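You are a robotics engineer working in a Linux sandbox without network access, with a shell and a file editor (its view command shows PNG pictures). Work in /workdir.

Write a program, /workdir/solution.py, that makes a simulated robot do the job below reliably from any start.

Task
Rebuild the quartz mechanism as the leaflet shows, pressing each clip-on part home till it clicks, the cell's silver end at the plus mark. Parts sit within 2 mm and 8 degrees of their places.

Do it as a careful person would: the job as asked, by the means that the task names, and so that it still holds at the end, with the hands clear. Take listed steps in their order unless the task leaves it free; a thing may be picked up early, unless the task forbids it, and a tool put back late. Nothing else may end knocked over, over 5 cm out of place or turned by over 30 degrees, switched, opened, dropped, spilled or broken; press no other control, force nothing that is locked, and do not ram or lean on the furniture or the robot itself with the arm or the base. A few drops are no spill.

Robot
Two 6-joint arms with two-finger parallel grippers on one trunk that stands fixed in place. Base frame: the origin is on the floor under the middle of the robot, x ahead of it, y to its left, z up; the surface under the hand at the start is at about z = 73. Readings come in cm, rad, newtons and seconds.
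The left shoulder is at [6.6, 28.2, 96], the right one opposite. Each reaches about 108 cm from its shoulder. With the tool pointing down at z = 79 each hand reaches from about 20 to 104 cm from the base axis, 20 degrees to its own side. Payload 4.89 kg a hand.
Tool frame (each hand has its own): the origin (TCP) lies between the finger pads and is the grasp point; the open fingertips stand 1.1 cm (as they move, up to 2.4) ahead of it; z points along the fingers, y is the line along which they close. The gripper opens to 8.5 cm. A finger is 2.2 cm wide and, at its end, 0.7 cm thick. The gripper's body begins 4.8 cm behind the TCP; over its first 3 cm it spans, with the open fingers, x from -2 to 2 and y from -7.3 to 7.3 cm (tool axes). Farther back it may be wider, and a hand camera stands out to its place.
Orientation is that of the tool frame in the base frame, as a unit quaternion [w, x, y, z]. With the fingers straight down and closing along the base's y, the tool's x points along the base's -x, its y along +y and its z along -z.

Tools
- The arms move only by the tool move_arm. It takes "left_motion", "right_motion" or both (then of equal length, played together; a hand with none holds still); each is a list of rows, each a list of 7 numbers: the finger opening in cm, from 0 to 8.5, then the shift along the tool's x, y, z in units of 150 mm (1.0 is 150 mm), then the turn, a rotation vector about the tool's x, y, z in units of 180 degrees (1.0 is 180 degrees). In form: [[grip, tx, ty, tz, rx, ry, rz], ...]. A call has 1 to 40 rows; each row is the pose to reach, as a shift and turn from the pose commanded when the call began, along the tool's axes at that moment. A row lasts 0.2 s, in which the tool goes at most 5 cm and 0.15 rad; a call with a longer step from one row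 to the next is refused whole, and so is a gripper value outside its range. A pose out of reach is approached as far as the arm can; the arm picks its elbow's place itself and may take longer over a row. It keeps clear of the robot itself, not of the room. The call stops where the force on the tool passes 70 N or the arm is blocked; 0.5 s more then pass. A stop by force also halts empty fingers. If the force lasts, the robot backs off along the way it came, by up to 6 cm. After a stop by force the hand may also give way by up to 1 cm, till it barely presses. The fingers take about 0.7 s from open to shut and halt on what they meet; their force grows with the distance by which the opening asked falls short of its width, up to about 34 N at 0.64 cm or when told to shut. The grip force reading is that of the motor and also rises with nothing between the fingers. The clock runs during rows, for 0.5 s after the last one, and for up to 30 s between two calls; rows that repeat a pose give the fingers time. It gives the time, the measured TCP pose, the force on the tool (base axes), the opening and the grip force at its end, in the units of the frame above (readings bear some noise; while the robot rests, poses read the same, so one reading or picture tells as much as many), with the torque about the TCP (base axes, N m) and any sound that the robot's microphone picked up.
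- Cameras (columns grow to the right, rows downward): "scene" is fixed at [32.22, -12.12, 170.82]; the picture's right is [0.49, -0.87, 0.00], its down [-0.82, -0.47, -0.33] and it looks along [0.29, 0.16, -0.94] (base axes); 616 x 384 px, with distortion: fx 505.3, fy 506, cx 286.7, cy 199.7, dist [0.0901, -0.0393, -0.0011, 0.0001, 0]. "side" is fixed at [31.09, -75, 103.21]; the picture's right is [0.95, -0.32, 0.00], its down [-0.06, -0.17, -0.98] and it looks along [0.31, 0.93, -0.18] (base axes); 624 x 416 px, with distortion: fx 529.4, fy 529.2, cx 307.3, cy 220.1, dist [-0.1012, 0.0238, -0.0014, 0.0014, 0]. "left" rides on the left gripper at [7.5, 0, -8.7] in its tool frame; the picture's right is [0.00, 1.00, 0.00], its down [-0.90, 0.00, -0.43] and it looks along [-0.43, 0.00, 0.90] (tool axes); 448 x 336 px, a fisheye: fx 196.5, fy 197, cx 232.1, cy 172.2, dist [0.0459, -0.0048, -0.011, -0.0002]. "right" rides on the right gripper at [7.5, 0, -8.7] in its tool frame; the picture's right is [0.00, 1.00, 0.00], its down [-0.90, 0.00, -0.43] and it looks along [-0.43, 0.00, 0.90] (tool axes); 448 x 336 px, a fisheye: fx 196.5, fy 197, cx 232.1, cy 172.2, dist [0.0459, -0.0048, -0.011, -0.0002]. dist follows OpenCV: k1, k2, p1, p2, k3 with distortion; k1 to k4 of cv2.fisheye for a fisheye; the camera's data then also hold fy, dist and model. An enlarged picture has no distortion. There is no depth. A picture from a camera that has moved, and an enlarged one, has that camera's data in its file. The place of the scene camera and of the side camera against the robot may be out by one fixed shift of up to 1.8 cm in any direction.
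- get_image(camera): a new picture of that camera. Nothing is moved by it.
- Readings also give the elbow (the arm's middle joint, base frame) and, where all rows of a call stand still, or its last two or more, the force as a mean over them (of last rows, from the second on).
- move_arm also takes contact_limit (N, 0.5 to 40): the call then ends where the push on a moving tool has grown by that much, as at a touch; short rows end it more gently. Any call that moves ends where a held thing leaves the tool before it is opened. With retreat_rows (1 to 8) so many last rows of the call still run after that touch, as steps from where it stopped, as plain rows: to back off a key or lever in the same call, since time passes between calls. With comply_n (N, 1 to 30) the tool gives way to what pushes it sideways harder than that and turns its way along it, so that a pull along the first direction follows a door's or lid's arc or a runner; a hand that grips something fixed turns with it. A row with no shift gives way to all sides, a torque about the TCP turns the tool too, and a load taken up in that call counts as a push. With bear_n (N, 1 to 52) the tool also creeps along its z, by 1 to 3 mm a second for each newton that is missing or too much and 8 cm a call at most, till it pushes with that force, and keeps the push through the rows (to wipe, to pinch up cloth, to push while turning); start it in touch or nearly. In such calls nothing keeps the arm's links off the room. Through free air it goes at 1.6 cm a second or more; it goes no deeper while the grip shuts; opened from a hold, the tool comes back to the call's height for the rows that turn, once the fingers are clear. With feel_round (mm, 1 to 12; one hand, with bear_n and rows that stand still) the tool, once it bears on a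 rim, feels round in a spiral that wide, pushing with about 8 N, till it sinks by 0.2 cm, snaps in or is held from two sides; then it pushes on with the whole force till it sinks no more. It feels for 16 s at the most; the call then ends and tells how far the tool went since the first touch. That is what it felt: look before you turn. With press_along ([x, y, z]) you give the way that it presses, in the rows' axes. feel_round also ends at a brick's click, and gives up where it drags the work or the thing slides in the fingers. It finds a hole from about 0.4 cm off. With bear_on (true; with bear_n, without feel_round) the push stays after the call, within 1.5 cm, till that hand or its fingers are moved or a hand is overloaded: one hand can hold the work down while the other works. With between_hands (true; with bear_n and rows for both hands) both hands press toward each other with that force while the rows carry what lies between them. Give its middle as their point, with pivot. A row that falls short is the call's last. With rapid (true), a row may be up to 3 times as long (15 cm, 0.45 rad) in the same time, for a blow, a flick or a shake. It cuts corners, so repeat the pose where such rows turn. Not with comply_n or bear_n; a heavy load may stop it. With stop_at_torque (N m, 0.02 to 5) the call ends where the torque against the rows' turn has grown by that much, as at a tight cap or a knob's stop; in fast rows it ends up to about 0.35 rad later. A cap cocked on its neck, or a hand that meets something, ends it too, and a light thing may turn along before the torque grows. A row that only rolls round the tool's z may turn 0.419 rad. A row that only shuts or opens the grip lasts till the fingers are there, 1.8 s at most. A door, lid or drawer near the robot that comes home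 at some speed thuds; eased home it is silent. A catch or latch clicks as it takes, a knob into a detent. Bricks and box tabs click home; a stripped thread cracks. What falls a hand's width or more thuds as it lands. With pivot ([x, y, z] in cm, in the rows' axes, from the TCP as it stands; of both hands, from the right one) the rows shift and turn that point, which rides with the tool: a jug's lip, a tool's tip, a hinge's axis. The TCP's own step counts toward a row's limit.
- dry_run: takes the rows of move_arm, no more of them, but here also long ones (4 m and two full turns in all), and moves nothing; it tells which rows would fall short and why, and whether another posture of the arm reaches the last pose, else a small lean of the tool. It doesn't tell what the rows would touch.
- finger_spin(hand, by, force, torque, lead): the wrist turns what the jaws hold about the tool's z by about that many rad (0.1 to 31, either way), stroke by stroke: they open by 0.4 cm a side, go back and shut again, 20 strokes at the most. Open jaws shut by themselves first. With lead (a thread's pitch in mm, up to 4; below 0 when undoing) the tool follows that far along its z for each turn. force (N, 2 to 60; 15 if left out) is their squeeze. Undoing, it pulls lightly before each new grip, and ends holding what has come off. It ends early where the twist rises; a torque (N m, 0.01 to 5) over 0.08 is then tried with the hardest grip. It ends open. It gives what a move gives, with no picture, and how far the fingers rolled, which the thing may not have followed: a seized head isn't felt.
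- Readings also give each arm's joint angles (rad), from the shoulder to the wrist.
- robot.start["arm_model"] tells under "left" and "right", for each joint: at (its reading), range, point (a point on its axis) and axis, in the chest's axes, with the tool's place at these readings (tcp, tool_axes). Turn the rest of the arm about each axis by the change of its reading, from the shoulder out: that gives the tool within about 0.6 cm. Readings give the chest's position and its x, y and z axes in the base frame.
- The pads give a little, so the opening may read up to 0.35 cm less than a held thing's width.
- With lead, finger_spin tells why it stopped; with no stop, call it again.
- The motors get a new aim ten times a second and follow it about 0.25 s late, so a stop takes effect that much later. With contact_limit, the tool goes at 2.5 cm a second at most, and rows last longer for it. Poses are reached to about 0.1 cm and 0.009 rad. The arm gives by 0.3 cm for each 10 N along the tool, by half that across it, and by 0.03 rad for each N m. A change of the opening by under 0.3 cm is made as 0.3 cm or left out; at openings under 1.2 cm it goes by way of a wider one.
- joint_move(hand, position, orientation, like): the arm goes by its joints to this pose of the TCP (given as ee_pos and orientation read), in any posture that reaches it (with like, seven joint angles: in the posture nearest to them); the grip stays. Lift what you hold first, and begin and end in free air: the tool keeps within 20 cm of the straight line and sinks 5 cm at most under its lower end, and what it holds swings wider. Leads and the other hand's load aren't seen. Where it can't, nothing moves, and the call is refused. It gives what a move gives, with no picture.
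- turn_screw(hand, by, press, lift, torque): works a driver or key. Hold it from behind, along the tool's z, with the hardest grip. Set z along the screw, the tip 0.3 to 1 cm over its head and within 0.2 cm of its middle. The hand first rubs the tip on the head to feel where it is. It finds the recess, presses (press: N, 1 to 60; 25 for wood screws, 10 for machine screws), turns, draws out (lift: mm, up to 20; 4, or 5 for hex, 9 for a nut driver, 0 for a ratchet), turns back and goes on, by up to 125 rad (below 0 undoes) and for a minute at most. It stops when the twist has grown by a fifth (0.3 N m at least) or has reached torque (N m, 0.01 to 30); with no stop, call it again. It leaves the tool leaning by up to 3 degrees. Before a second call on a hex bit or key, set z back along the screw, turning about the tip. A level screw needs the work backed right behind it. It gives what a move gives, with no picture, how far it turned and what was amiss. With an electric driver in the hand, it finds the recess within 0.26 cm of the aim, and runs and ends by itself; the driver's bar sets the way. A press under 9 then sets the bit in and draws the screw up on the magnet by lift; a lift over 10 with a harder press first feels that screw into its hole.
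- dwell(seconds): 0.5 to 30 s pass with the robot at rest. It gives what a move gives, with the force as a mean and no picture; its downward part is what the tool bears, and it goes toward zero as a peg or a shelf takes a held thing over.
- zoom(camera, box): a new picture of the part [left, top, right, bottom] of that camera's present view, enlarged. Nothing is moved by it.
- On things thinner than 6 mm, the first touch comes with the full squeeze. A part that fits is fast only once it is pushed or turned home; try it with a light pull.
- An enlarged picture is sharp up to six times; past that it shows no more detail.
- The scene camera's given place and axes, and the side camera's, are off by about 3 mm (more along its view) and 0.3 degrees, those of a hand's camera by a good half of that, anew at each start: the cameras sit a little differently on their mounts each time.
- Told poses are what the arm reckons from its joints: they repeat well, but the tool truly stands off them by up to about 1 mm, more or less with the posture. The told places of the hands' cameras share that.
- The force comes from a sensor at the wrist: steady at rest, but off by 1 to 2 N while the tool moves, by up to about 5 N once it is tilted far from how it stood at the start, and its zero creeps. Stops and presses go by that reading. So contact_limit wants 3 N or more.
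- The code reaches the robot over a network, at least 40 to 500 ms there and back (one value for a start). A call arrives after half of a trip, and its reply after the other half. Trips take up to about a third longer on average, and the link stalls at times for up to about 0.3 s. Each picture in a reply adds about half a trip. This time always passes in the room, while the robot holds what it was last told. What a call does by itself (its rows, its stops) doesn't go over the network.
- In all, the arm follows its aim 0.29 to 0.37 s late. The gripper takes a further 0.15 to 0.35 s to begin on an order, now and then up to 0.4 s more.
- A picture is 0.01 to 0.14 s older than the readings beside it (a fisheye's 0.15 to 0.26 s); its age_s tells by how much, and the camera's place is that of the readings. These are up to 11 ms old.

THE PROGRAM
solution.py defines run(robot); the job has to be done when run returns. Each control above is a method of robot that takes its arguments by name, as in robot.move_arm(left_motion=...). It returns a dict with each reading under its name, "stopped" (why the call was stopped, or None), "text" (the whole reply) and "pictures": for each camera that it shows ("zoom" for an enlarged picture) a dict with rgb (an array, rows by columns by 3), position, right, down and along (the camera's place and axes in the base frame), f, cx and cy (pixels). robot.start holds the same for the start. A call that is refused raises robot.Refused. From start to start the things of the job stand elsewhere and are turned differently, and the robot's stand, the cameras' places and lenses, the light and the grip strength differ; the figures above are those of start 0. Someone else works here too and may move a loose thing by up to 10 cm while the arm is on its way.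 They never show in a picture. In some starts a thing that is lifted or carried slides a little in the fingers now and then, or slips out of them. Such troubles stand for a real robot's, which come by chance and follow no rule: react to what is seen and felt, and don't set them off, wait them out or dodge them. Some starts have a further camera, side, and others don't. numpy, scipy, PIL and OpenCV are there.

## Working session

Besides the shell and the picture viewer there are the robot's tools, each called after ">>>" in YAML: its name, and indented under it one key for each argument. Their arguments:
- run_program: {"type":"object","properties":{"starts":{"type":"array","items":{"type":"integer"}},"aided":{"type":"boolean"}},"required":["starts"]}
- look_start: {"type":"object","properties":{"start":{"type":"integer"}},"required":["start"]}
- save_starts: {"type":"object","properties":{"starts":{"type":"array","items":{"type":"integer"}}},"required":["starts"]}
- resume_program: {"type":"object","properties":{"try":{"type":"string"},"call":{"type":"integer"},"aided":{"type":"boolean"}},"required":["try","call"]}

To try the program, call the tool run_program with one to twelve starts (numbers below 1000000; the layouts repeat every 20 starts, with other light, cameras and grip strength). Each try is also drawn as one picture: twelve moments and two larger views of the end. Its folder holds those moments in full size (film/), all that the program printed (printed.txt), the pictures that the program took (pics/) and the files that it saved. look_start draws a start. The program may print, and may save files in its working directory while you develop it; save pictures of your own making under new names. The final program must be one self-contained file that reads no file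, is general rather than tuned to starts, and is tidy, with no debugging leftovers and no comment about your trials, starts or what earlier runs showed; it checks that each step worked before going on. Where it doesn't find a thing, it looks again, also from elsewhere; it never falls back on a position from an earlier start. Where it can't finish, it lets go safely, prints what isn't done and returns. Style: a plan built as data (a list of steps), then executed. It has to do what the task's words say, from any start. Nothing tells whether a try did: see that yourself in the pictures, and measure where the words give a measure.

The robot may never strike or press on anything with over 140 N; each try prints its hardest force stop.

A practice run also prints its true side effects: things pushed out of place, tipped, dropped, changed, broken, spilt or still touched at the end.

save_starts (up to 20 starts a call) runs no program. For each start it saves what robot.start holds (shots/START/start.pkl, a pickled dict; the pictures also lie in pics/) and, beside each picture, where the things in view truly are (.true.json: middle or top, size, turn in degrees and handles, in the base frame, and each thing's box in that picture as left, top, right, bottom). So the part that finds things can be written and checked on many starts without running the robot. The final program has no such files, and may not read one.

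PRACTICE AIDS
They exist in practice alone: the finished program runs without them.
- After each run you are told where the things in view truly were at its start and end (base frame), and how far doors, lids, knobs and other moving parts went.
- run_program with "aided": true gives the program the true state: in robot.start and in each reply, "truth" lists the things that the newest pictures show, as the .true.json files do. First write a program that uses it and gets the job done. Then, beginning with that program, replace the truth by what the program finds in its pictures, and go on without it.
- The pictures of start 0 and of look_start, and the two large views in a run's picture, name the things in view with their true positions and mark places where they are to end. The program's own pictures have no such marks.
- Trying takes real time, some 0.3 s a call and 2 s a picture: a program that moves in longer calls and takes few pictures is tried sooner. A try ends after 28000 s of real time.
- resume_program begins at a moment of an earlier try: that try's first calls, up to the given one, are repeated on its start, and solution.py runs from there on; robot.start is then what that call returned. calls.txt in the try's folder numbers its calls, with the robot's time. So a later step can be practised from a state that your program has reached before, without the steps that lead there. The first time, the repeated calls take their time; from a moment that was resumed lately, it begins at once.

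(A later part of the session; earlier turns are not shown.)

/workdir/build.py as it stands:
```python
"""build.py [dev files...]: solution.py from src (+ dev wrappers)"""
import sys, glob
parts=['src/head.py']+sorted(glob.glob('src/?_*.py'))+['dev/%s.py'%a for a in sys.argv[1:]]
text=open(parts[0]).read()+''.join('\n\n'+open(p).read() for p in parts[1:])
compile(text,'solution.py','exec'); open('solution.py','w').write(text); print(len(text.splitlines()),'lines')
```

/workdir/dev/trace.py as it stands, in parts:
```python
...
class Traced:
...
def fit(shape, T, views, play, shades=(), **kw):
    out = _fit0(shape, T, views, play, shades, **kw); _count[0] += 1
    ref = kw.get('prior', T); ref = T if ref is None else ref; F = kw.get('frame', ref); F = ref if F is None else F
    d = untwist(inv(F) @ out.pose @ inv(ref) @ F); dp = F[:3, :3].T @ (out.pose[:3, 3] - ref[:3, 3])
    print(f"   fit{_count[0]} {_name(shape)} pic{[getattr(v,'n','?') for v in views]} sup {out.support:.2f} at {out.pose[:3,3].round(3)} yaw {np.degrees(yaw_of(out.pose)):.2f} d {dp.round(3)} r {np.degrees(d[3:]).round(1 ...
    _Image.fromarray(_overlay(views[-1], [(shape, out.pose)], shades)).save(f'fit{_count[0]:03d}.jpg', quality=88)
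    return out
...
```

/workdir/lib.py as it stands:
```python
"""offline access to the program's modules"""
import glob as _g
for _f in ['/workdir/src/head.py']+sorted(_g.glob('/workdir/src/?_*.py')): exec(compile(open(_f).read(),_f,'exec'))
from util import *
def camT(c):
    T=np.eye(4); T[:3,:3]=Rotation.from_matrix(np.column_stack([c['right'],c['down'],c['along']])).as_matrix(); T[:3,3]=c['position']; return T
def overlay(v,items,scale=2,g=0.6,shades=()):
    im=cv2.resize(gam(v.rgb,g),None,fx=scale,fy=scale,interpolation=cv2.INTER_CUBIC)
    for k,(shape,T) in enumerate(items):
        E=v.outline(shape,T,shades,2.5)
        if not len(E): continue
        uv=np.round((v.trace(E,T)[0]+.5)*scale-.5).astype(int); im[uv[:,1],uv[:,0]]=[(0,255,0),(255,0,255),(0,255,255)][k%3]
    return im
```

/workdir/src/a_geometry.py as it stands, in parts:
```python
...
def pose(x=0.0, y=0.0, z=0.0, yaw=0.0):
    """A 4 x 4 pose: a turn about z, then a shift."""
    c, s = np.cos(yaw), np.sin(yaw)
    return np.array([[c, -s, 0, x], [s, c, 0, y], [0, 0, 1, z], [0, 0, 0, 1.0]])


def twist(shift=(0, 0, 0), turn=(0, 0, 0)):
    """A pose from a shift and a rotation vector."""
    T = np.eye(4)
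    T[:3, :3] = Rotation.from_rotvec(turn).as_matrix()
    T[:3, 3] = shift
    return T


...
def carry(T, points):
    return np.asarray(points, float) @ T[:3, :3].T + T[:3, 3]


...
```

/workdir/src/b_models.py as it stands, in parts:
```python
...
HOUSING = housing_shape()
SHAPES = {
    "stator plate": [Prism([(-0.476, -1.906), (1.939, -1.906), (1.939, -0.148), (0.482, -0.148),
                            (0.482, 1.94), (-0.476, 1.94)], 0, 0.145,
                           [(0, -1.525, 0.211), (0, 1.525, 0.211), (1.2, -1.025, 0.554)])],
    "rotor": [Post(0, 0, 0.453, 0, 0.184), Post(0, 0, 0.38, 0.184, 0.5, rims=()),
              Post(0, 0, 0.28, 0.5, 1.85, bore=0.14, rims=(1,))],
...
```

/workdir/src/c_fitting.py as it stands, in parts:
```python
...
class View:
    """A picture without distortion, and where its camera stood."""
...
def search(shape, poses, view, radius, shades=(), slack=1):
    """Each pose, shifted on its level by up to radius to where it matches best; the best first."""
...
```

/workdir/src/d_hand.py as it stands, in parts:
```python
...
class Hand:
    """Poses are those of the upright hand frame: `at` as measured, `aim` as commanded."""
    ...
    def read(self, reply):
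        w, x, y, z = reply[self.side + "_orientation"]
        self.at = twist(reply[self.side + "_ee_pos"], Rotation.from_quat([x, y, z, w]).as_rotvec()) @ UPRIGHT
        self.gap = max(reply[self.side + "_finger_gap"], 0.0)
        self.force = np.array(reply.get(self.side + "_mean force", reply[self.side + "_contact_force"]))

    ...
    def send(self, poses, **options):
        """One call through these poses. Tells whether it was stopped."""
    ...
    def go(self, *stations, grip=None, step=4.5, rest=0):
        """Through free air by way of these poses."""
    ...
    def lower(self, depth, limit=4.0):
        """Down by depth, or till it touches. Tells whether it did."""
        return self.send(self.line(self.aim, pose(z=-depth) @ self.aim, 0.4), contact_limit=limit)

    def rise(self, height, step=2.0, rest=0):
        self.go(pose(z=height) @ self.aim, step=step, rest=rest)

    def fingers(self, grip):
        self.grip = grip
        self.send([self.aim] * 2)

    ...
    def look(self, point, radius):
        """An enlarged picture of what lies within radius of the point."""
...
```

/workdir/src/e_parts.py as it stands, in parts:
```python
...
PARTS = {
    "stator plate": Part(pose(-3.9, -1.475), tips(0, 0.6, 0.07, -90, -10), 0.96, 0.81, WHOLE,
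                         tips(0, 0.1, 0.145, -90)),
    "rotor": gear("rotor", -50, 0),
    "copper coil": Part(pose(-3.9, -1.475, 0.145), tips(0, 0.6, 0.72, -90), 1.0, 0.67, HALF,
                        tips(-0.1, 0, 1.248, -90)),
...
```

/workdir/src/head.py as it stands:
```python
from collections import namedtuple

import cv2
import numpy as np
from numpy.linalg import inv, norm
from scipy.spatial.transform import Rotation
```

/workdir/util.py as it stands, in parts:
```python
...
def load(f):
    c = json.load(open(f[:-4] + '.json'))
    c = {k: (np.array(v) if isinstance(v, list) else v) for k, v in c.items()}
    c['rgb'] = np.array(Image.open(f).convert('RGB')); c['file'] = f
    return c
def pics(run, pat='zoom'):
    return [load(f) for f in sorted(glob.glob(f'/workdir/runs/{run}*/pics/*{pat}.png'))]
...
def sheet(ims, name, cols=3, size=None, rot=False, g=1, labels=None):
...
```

View /workdir/v/a.png

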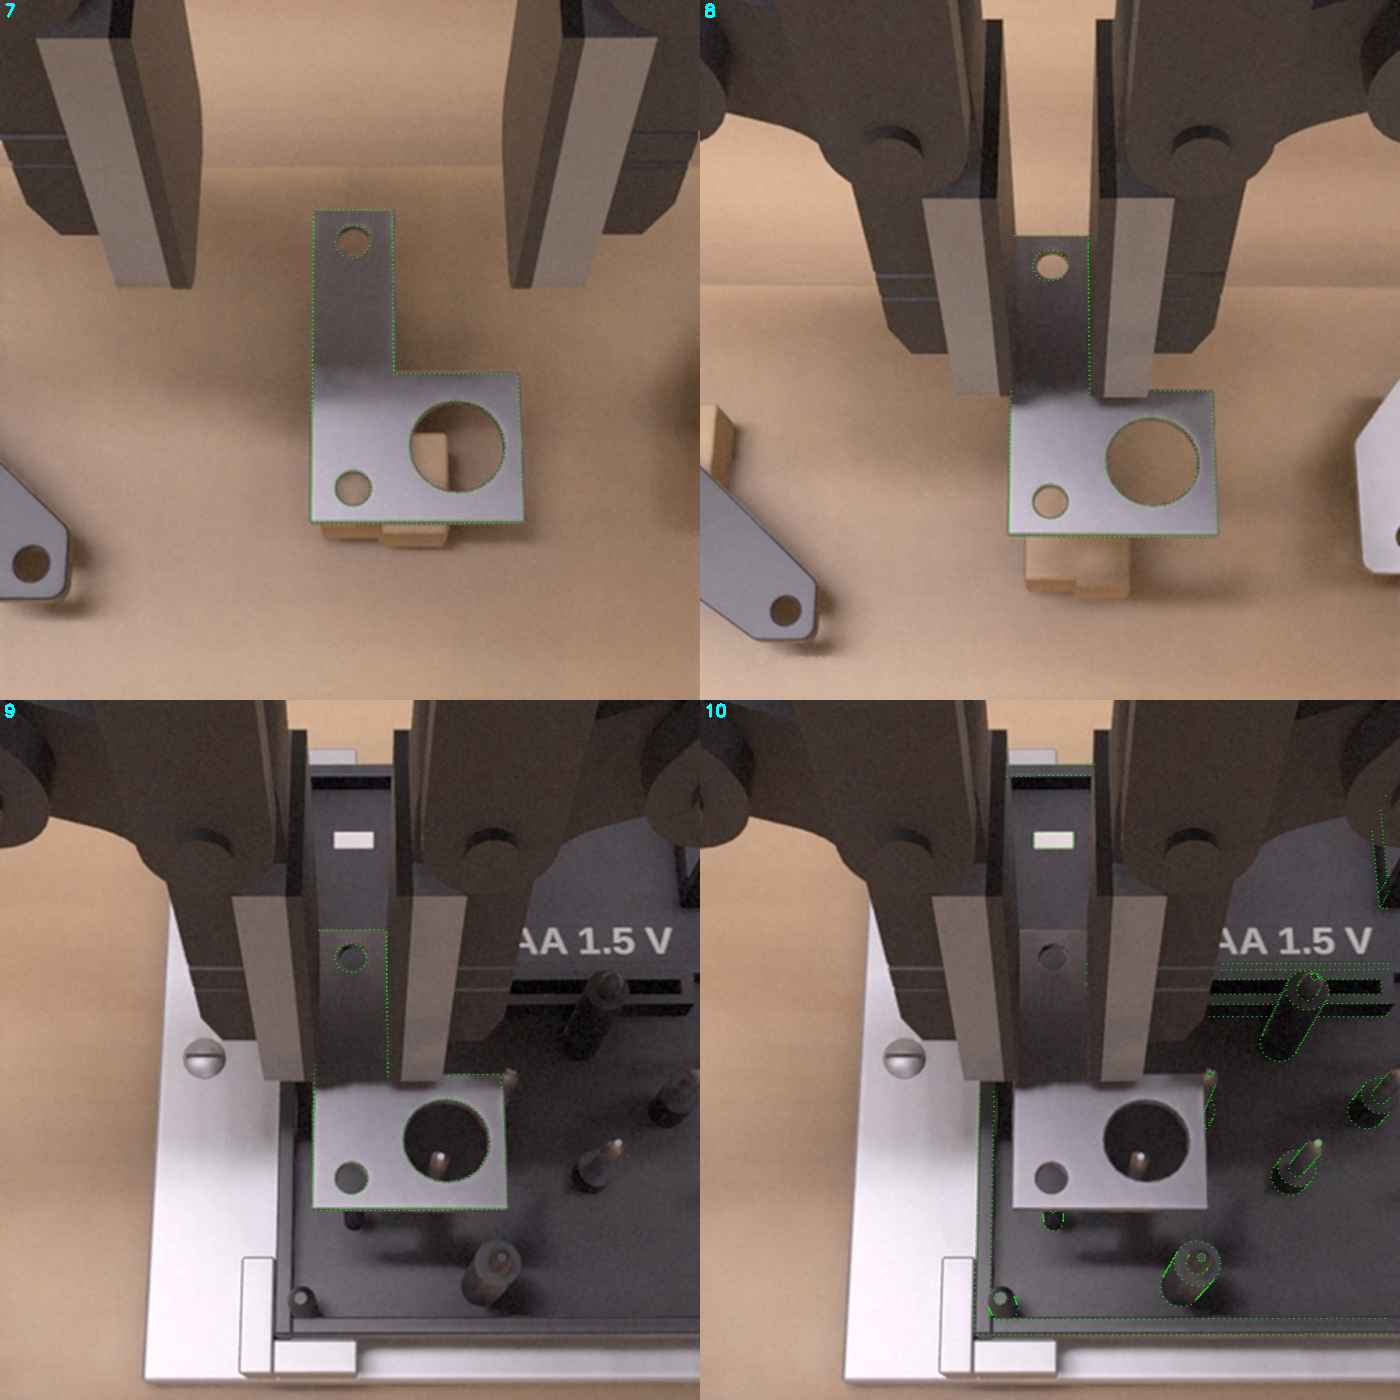

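View /workdir/runs/011_start0/film.png

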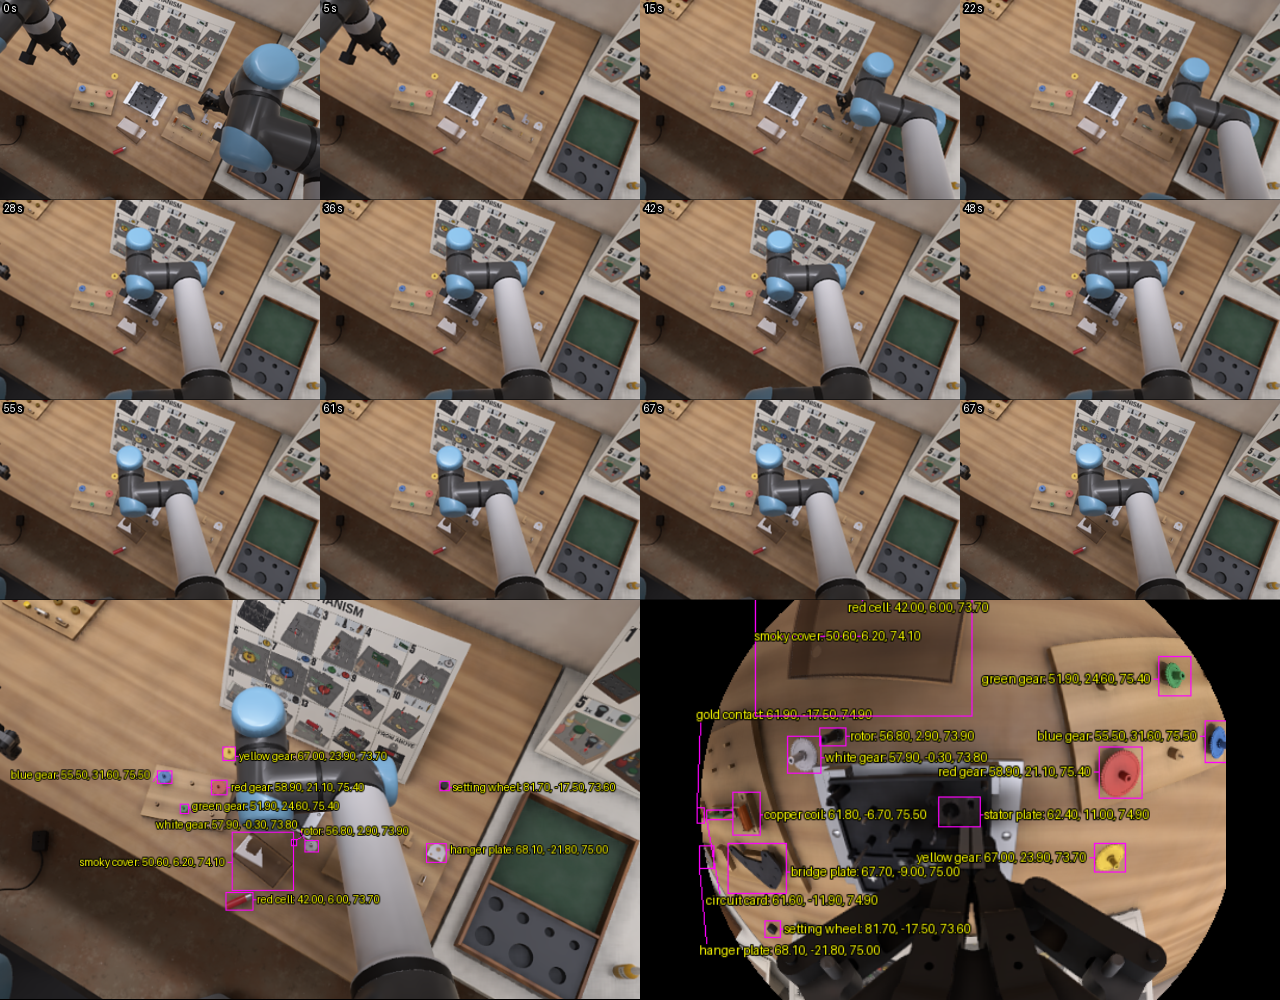

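View /workdir/v/leaf0.png

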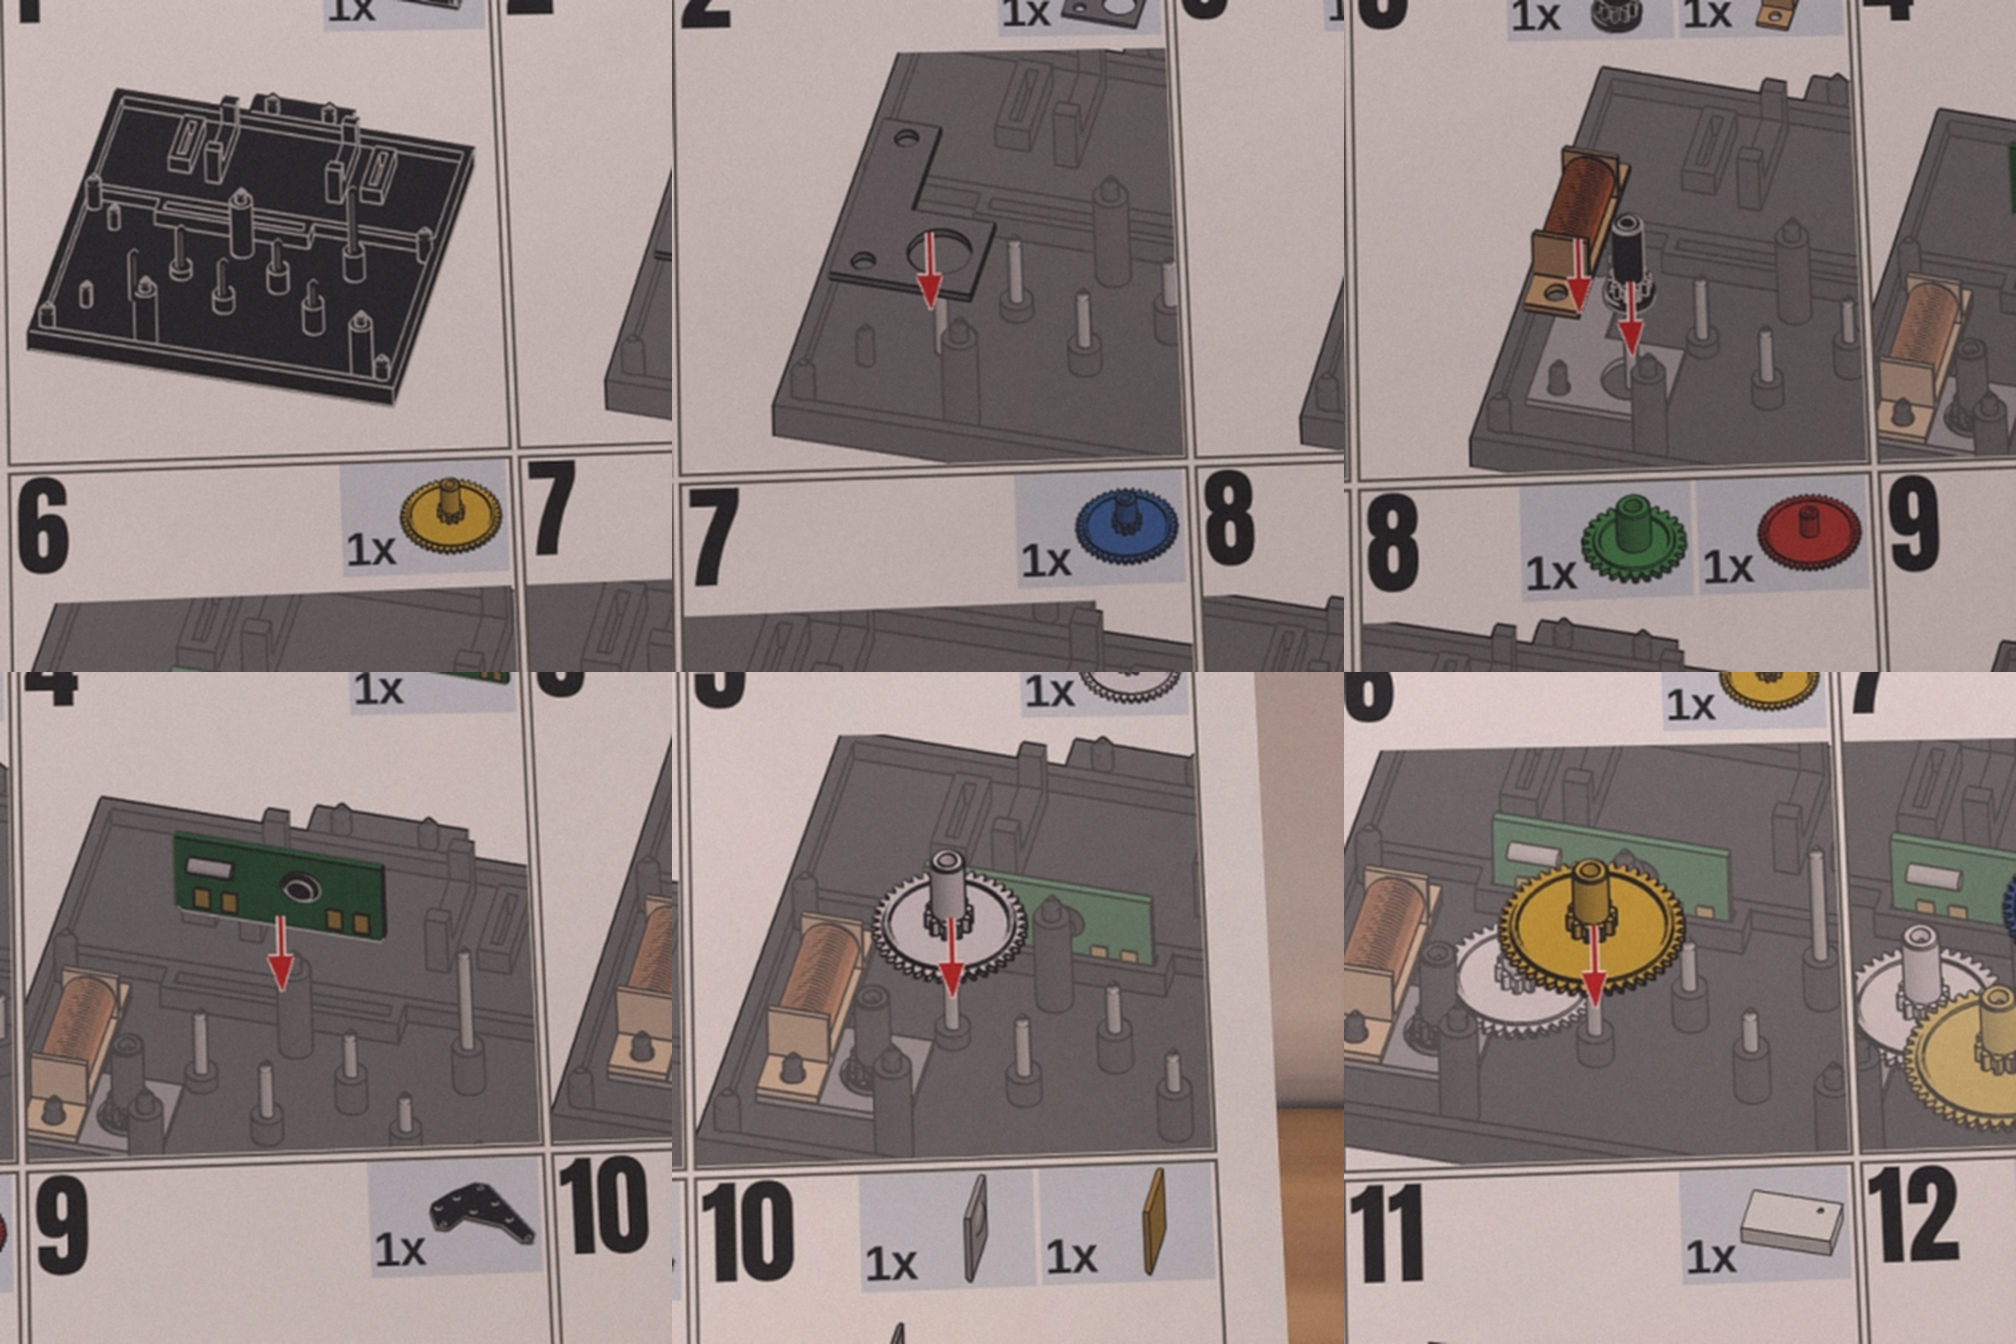

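```bash
cd /workdir && cat > dev/t3.py <<'E'
def run(robot):
    st = _pickle.load(open('/workdir/shots/0/start.pkl', 'rb')); now = robot.start
    class R: start = st
    hands = {s: Hand(R, s) for s in ('right', 'left')}
    robot = Traced(robot)
    for h in hands.values(): h.robot = robot; h.read(now); h.aim = h.at
    h, l = hands['right'], hands['left']; h.grip = 0; l.grip = 8.5
    h.mount = twist((-0.031, 0.103, -0.029)) @ h.mount; l.mount = twist((0.005, 0.22, -0.315)) @ l.mount
    H = pose(64.056, 7.745, 74.486, np.radians(-89.86)); S = H @ PARTS['stator plate'].seat
    l.go(H @ pose(-15, -3, 20, np.pi), H @ pose(-13.5, -3, 7, np.pi) @ twist(turn=(0, .75, 0)), rest=3)
    v = l.look(carry(S, (0, 0, .5)), 2.5)
    h.lower(1.2, 3); v = l.look(carry(S, (0, 0, .5)), 2.5)
    for F in (20, 45):
        h.send([h.aim] * 10, bear_n=F); print(robot.last['text'])
    v = l.look(carry(S, (0, 0, .5)), 2.5)
    h.send([pose(z=2) @ h.aim, pose(z=4) @ h.aim]); v = l.look(carry(S, (0, 0, .5)), 2.5)
E
python3 build.py trace t3
```

```text
712 lines
```

>>> resume_program:
  try: "011_start0"
  call: 26

```text
start 0: the program ran to its end; ended at 69 s after 9 calls; force stops 0; side effects: none; picture: runs/012_start0/film.png
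truly, at the start (base frame, cm): stator plate middle [68.3, -16.7, 75.0], turned -89.0 degrees; copper coil middle [61.8, -6.7, 75.5], turned -89.0 degrees; rotor middle [56.8, 2.9, 73.9], turned -164.0 degrees; white gear middle [57.9, -0.3, 73.8], turned 29.0 degrees; yellow gear middle [67.0, 23.9, 73.7], turned 88.0 degrees; blue gear middle [55.5, 31.6, 75.5], turned -72.0 degrees; red gear middle [58.9, 21.1, 75.4], turned -72.0 degrees; green gear middle [51.9, 24.6, 75.4], turned -72.0 degrees; circuit card middle [61.6, -11.9, 74.9], turned -89.0 degrees; bridge plate middle [67.7, -9.0, 75.0], turned -89.0 degrees; gold contact middle [61.9, -17.5, 74.9], turned -89.0 degrees; silver contact middle [62.0, -21.8, 74.9], turned -89.0 degrees; smoky cover middle [50.6, 6.2, 74.1], turned -99.0 degrees; setting wheel middle [81.7, -17.5, 73.6], turned 29.0 degrees; hanger plate middle [68.1, -21.8, 75.0], turned -89.0 degrees; red cell middle [42.0, 6.0, 73.7], turned -36.0 degrees
truly, at the end (base frame, cm): stator plate middle [62.4, 11.0, 74.9], turned -89.0 degrees; copper coil middle [61.8, -6.7, 75.5], turned -89.0 degrees; rotor middle [56.8, 2.9, 73.9], turned -164.0 degrees; white gear middle [57.9, -0.3, 73.8], turned 29.0 degrees; yellow gear middle [67.0, 23.9, 73.7], turned 88.0 degrees; blue gear middle [55.5, 31.6, 75.5], turned -72.0 degrees; red gear middle [58.9, 21.1, 75.4], turned -72.0 degrees; green gear middle [51.9, 24.6, 75.4], turned -72.0 degrees; circuit card middle [61.6, -11.9, 74.9], turned -89.0 degrees; bridge plate middle [67.7, -9.0, 75.0], turned -89.0 degrees; gold contact middle [61.9, -17.5, 74.9], turned -89.0 degrees; silver contact middle [62.0, -21.8, 74.9], turned -89.0 degrees; smoky cover middle [50.6, 6.2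, 74.1], turned -99.0 degrees; setting wheel middle [81.7, -17.5, 73.6], turned 29.0 degrees; hanger plate middle [68.1, -21.8, 75.0], turned -89.0 degrees; red cell middle [42.0, 6.0, 73.7], turned -36.0 degrees
```

```bash
cd /workdir && cut -c1-250 runs/012*/log.txt | grep -v "^left" | head -50; python3 -c "
from util import *
P=pics('012'); sheet([p['rgb'] for p in P],'a',2,750,rot=True,g=0.55)"
```

```text
 c1 t56 l n20 g8.50  -> [61.08, 21.23, 81.54] gap 8.53 gf 0.0 F [-1.66, 0.07, 1.12] 
 c3 t58 r n4 g0.00 {'contact_limit': 3} -> [62.67, 11.66, 77.43] gap 0.0 gf 27.2 F [0.2, -0.4, 1.3] stopped in row 4 (right hand): the force on the tool changed by as much as was asked
 c5 t62 r n10 g0.00 {'bear_n': 20} -> [62.68, 11.66, 77.4] gap 0.0 gf 24.1 F [-4.03, -4.26, 17.73] 
clock: 62.3
right_ee_pos: [62.68, 11.66, 77.4]
right_orientation: [-0.001, 0.0, 1.0, 0.002]
right_contact_force: [-4.1, -4.8, 19.7]
right_mean force: [-4.03, -4.26, 17.73]
right_moment: [0.01, 0.25, 0.02]
right_finger_gap: 0.0
right_gripper_force: 24.1
right_joint angles: [0.585, 0.909, 0.0, 1.213, 2.121, 1.567, 0.583]
right_elbow: [33.61, -22.91, 122.1]
right joints allow a turn about the tool's z of: [2.443, -3.491]
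chest position: [-0.05, -0.0, 95.99]
chest axes: [[1.0, 0.0, 0.0005], [0.0, 1.0, 0.0002], [-0.0005, -0.0002, 1.0]]
 c6 t65 r n10 g0.00 {'bear_n': 45} -> [62.68, 11.67, 77.38] gap 0.0 gf 23.6 F [-10.39, -9.48, 41.83] 
clock: 65.4
right_ee_pos: [62.68, 11.67, 77.38]
right_orientation: [-0.001, 0.0, 1.0, 0.002]
right_contact_force: [-11.8, -10.7, 46.4]
right_mean force: [-10.39, -9.48, 41.83]
right_moment: [-0.09, 0.35, 0.03]
right_finger_gap: 0.0
right_gripper_force: 23.6
right_joint angles: [0.585, 0.911, 0.0, 1.211, 2.122, 1.567, 0.583]
right_elbow: [33.6, -22.9, 121.99]
right joints allow a turn about the tool's z of: [2.443, -3.491]
chest position: [-0.1, -0.02, 95.98]
chest axes: [[1.0, 0.0, 0.0012], [0.0, 1.0, 0.0004], [-0.0012, -0.0004, 1.0]]
 c8 t68 r n2 g0.00  -> [62.61, 11.65, 79.1] gap 0.0 gf 27.8 F [0.2, 0.8, -0.1] 
```

View /workdir/v/a.png

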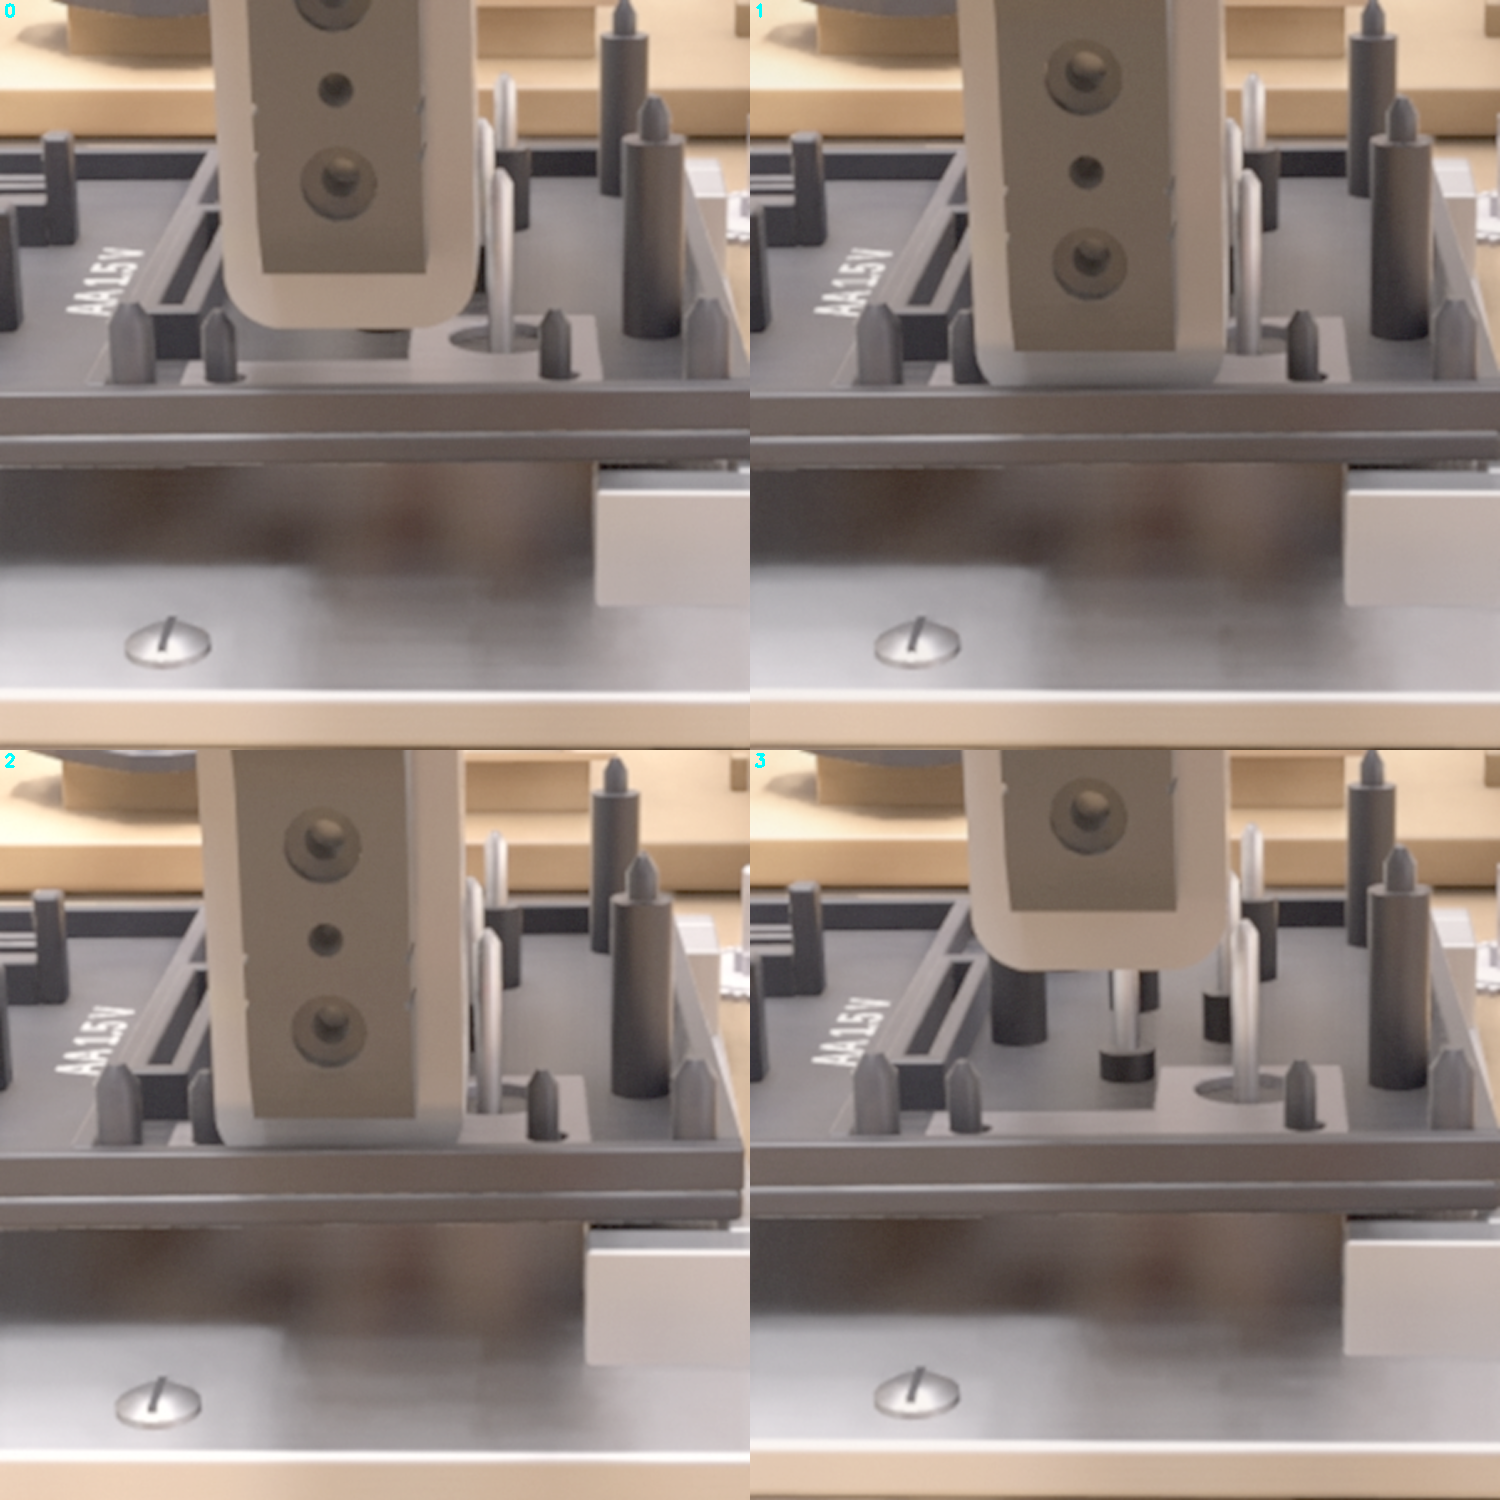

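```bash
cd /workdir && cat > t3.py <<'E'
from lib import *
import pickle
L=pickle.load(open(glob.glob('runs/012*/views.pkl')[0],'rb')); P=pics('012')
H=pose(64.2,7.83,74.53,np.radians(-89.8)); out=[]
v=View(P[3],L[3]['camera'])
f=fit(HOUSING,search(HOUSING,[H],v,.1)[0].pose,[v],[.2,.2,.2,.005,.005,.01],reaches=(12,10,8,6,4,3,2)); print(f.pose[:3,3],f.support); H=f.pose
for z in (0,.35): out.append(overlay(v,[(HOUSING,H),(SHAPES['stator plate'],H@pose(-3.9,-1.475,z))],3))
sheet([o[400:1200,:] for o in out],'a',1,rot=True)
E
python3 t3.py
```

```text
[64.08820574  7.90784529 74.46483337] 0.2762635052204132
```

View /workdir/v/a.png

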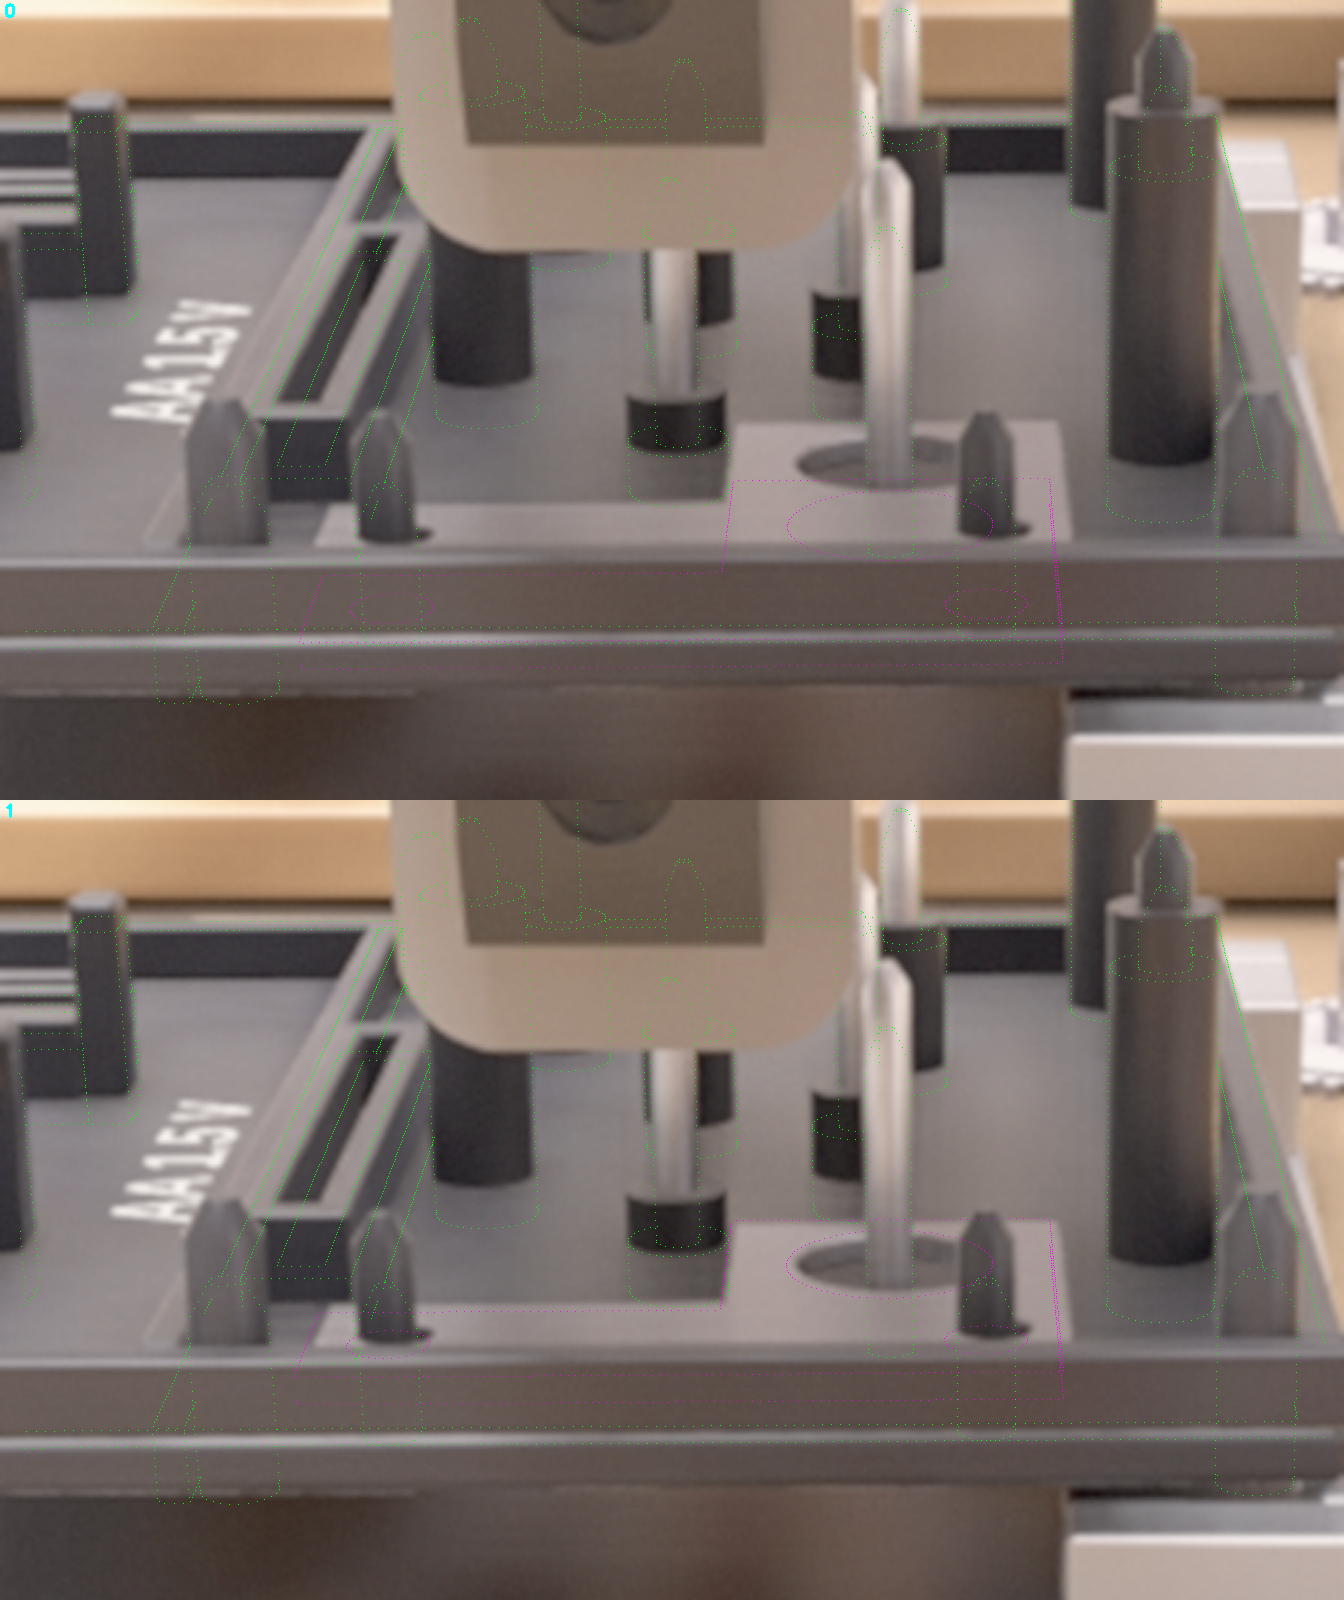

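```bash
cd /workdir && cat > dev/t3.py <<'E'
def run(robot):
    st = _pickle.load(open('/workdir/shots/0/start.pkl', 'rb')); now = robot.start
    class R: start = st
    hands = {s: Hand(R, s) for s in ('right', 'left')}
    robot = Traced(robot)
    for h in hands.values(): h.robot = robot; h.read(now); h.aim = h.at
    h, l = hands['right'], hands['left']; h.grip = 0; l.grip = 8.5
    h.mount = twist((-0.031, 0.103, -0.029)) @ h.mount; l.mount = twist((0.005, 0.22, -0.315)) @ l.mount
    H = pose(64.056, 7.745, 74.486, np.radians(-89.86)); S = H @ PARTS['stator plate'].seat
    l.go(H @ pose(-15, -3, 20, np.pi), H @ pose(-13.5, -3, 7, np.pi) @ twist(turn=(0, .75, 0)), rest=3)
    see = lambda: l.look(carry(S, (0, 0, .3)), 3.2)
    see(); h.lower(.45, 3); see(); h.lower(.8, 3); see(); h.fingers(1.41); see(); h.rise(.6); see(); h.rise(2); see()
E
python3 build.py trace t3
```

```text
708 lines
```

>>> resume_program:
  try: "011_start0"
  call: 21

```text
start 0: the program ran to its end; ended at 59 s after 12 calls; force stops 0; side effects: none; picture: runs/013_start0/film.png
truly, at the start (base frame, cm): stator plate middle [68.3, -16.7, 75.0], turned -89.0 degrees; copper coil middle [61.8, -6.7, 75.5], turned -89.0 degrees; rotor middle [56.8, 2.9, 73.9], turned -164.0 degrees; white gear middle [57.9, -0.3, 73.8], turned 29.0 degrees; yellow gear middle [67.0, 23.9, 73.7], turned 88.0 degrees; blue gear middle [55.5, 31.6, 75.5], turned -72.0 degrees; red gear middle [58.9, 21.1, 75.4], turned -72.0 degrees; green gear middle [51.9, 24.6, 75.4], turned -72.0 degrees; circuit card middle [61.6, -11.9, 74.9], turned -89.0 degrees; bridge plate middle [67.7, -9.0, 75.0], turned -89.0 degrees; gold contact middle [61.9, -17.5, 74.9], turned -89.0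 degrees; silver contact middle [62.0, -21.8, 74.9], turned -89.0 degrees; smoky cover middle [50.6, 6.2, 74.1], turned -99.0 degrees; setting wheel middle [81.7, -17.5, 73.6], turned 29.0 degrees; hanger plate middle [68.1, -21.8, 75.0], turned -89.0 degrees; red cell middle [42.0, 6.0, 73.7], turned -36.0 degrees
truly, at the end (base frame, cm): stator plate middle [62.5, 10.9, 74.6], turned -90.0 degrees; copper coil middle [61.8, -6.7, 75.5], turned -89.0 degrees; rotor middle [56.8, 2.9, 73.9], turned -164.0 degrees; white gear middle [57.9, -0.3, 73.8], turned 29.0 degrees; yellow gear middle [67.0, 23.9, 73.7], turned 88.0 degrees; blue gear middle [55.5, 31.6, 75.5], turned -72.0 degrees; red gear middle [58.9, 21.1, 75.4], turned -72.0 degrees; green gear middle [51.9, 24.6, 75.4], turned -72.0 degrees; circuit card middle [61.6, -11.9, 74.9], turned -89.0 degrees; bridge plate middle [67.7, -9.0, 75.0], turned -89.0 degrees; gold contact middle [61.9, -17.5, 74.9], turned -89.0 degrees; silver contact middle [62.0, -21.8, 74.9], turned -89.0 degrees; smoky cover middle [50.6, 6.2, 74.1], turned -99.0 degrees; setting wheel middle [81.7, -17.5, 73.6], turned 29.0 degrees; hanger plate middle [68.1, -21.8, 75.0], turned -89.0 degrees; red cell middle [42.0, 6.0, 73.7], turned -36.0 degrees
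```

```bash
cd /workdir && cut -c1-250 runs/013*/log.txt; python3 -c "
from util import *
P=pics('013'); sheet([p['rgb'] for p in P],'a',3,620,rot=True,g=0.55)"
```

```text
 c1 t47 l n20 g8.50  -> [61.03, 21.23, 81.48] gap 8.53 gf 0.0 F [-1.6, 0.32, 1.09] 
 c3 t49 r n2 g0.00 {'contact_limit': 3} -> [63.65, 11.63, 77.61] gap 0.99 gf 33.8 F [0.4, 0.5, 1.1] 
 c5 t52 r n2 g0.00 {'contact_limit': 3} -> [63.68, 11.62, 77.32] gap 0.99 gf 34.0 F [0.8, 0.1, 0.3] stopped in row 2 (right hand): the force on the tool changed by as much as was asked
 c7 t54 r n2 g1.41  -> [63.68, 11.57, 77.36] gap 1.39 gf 0.1 F [0.66, -0.86, 0.94] 
 c9 t56 r n1 g1.41  -> [63.66, 11.61, 77.98] gap 1.36 gf 0.0 F [0.7, 0.7, 0.2] 
 c11 t58 r n1 g1.41  -> [63.64, 11.6, 80.02] gap 1.36 gf 0.1 F [1.0, -0.2, -0.4] 
```

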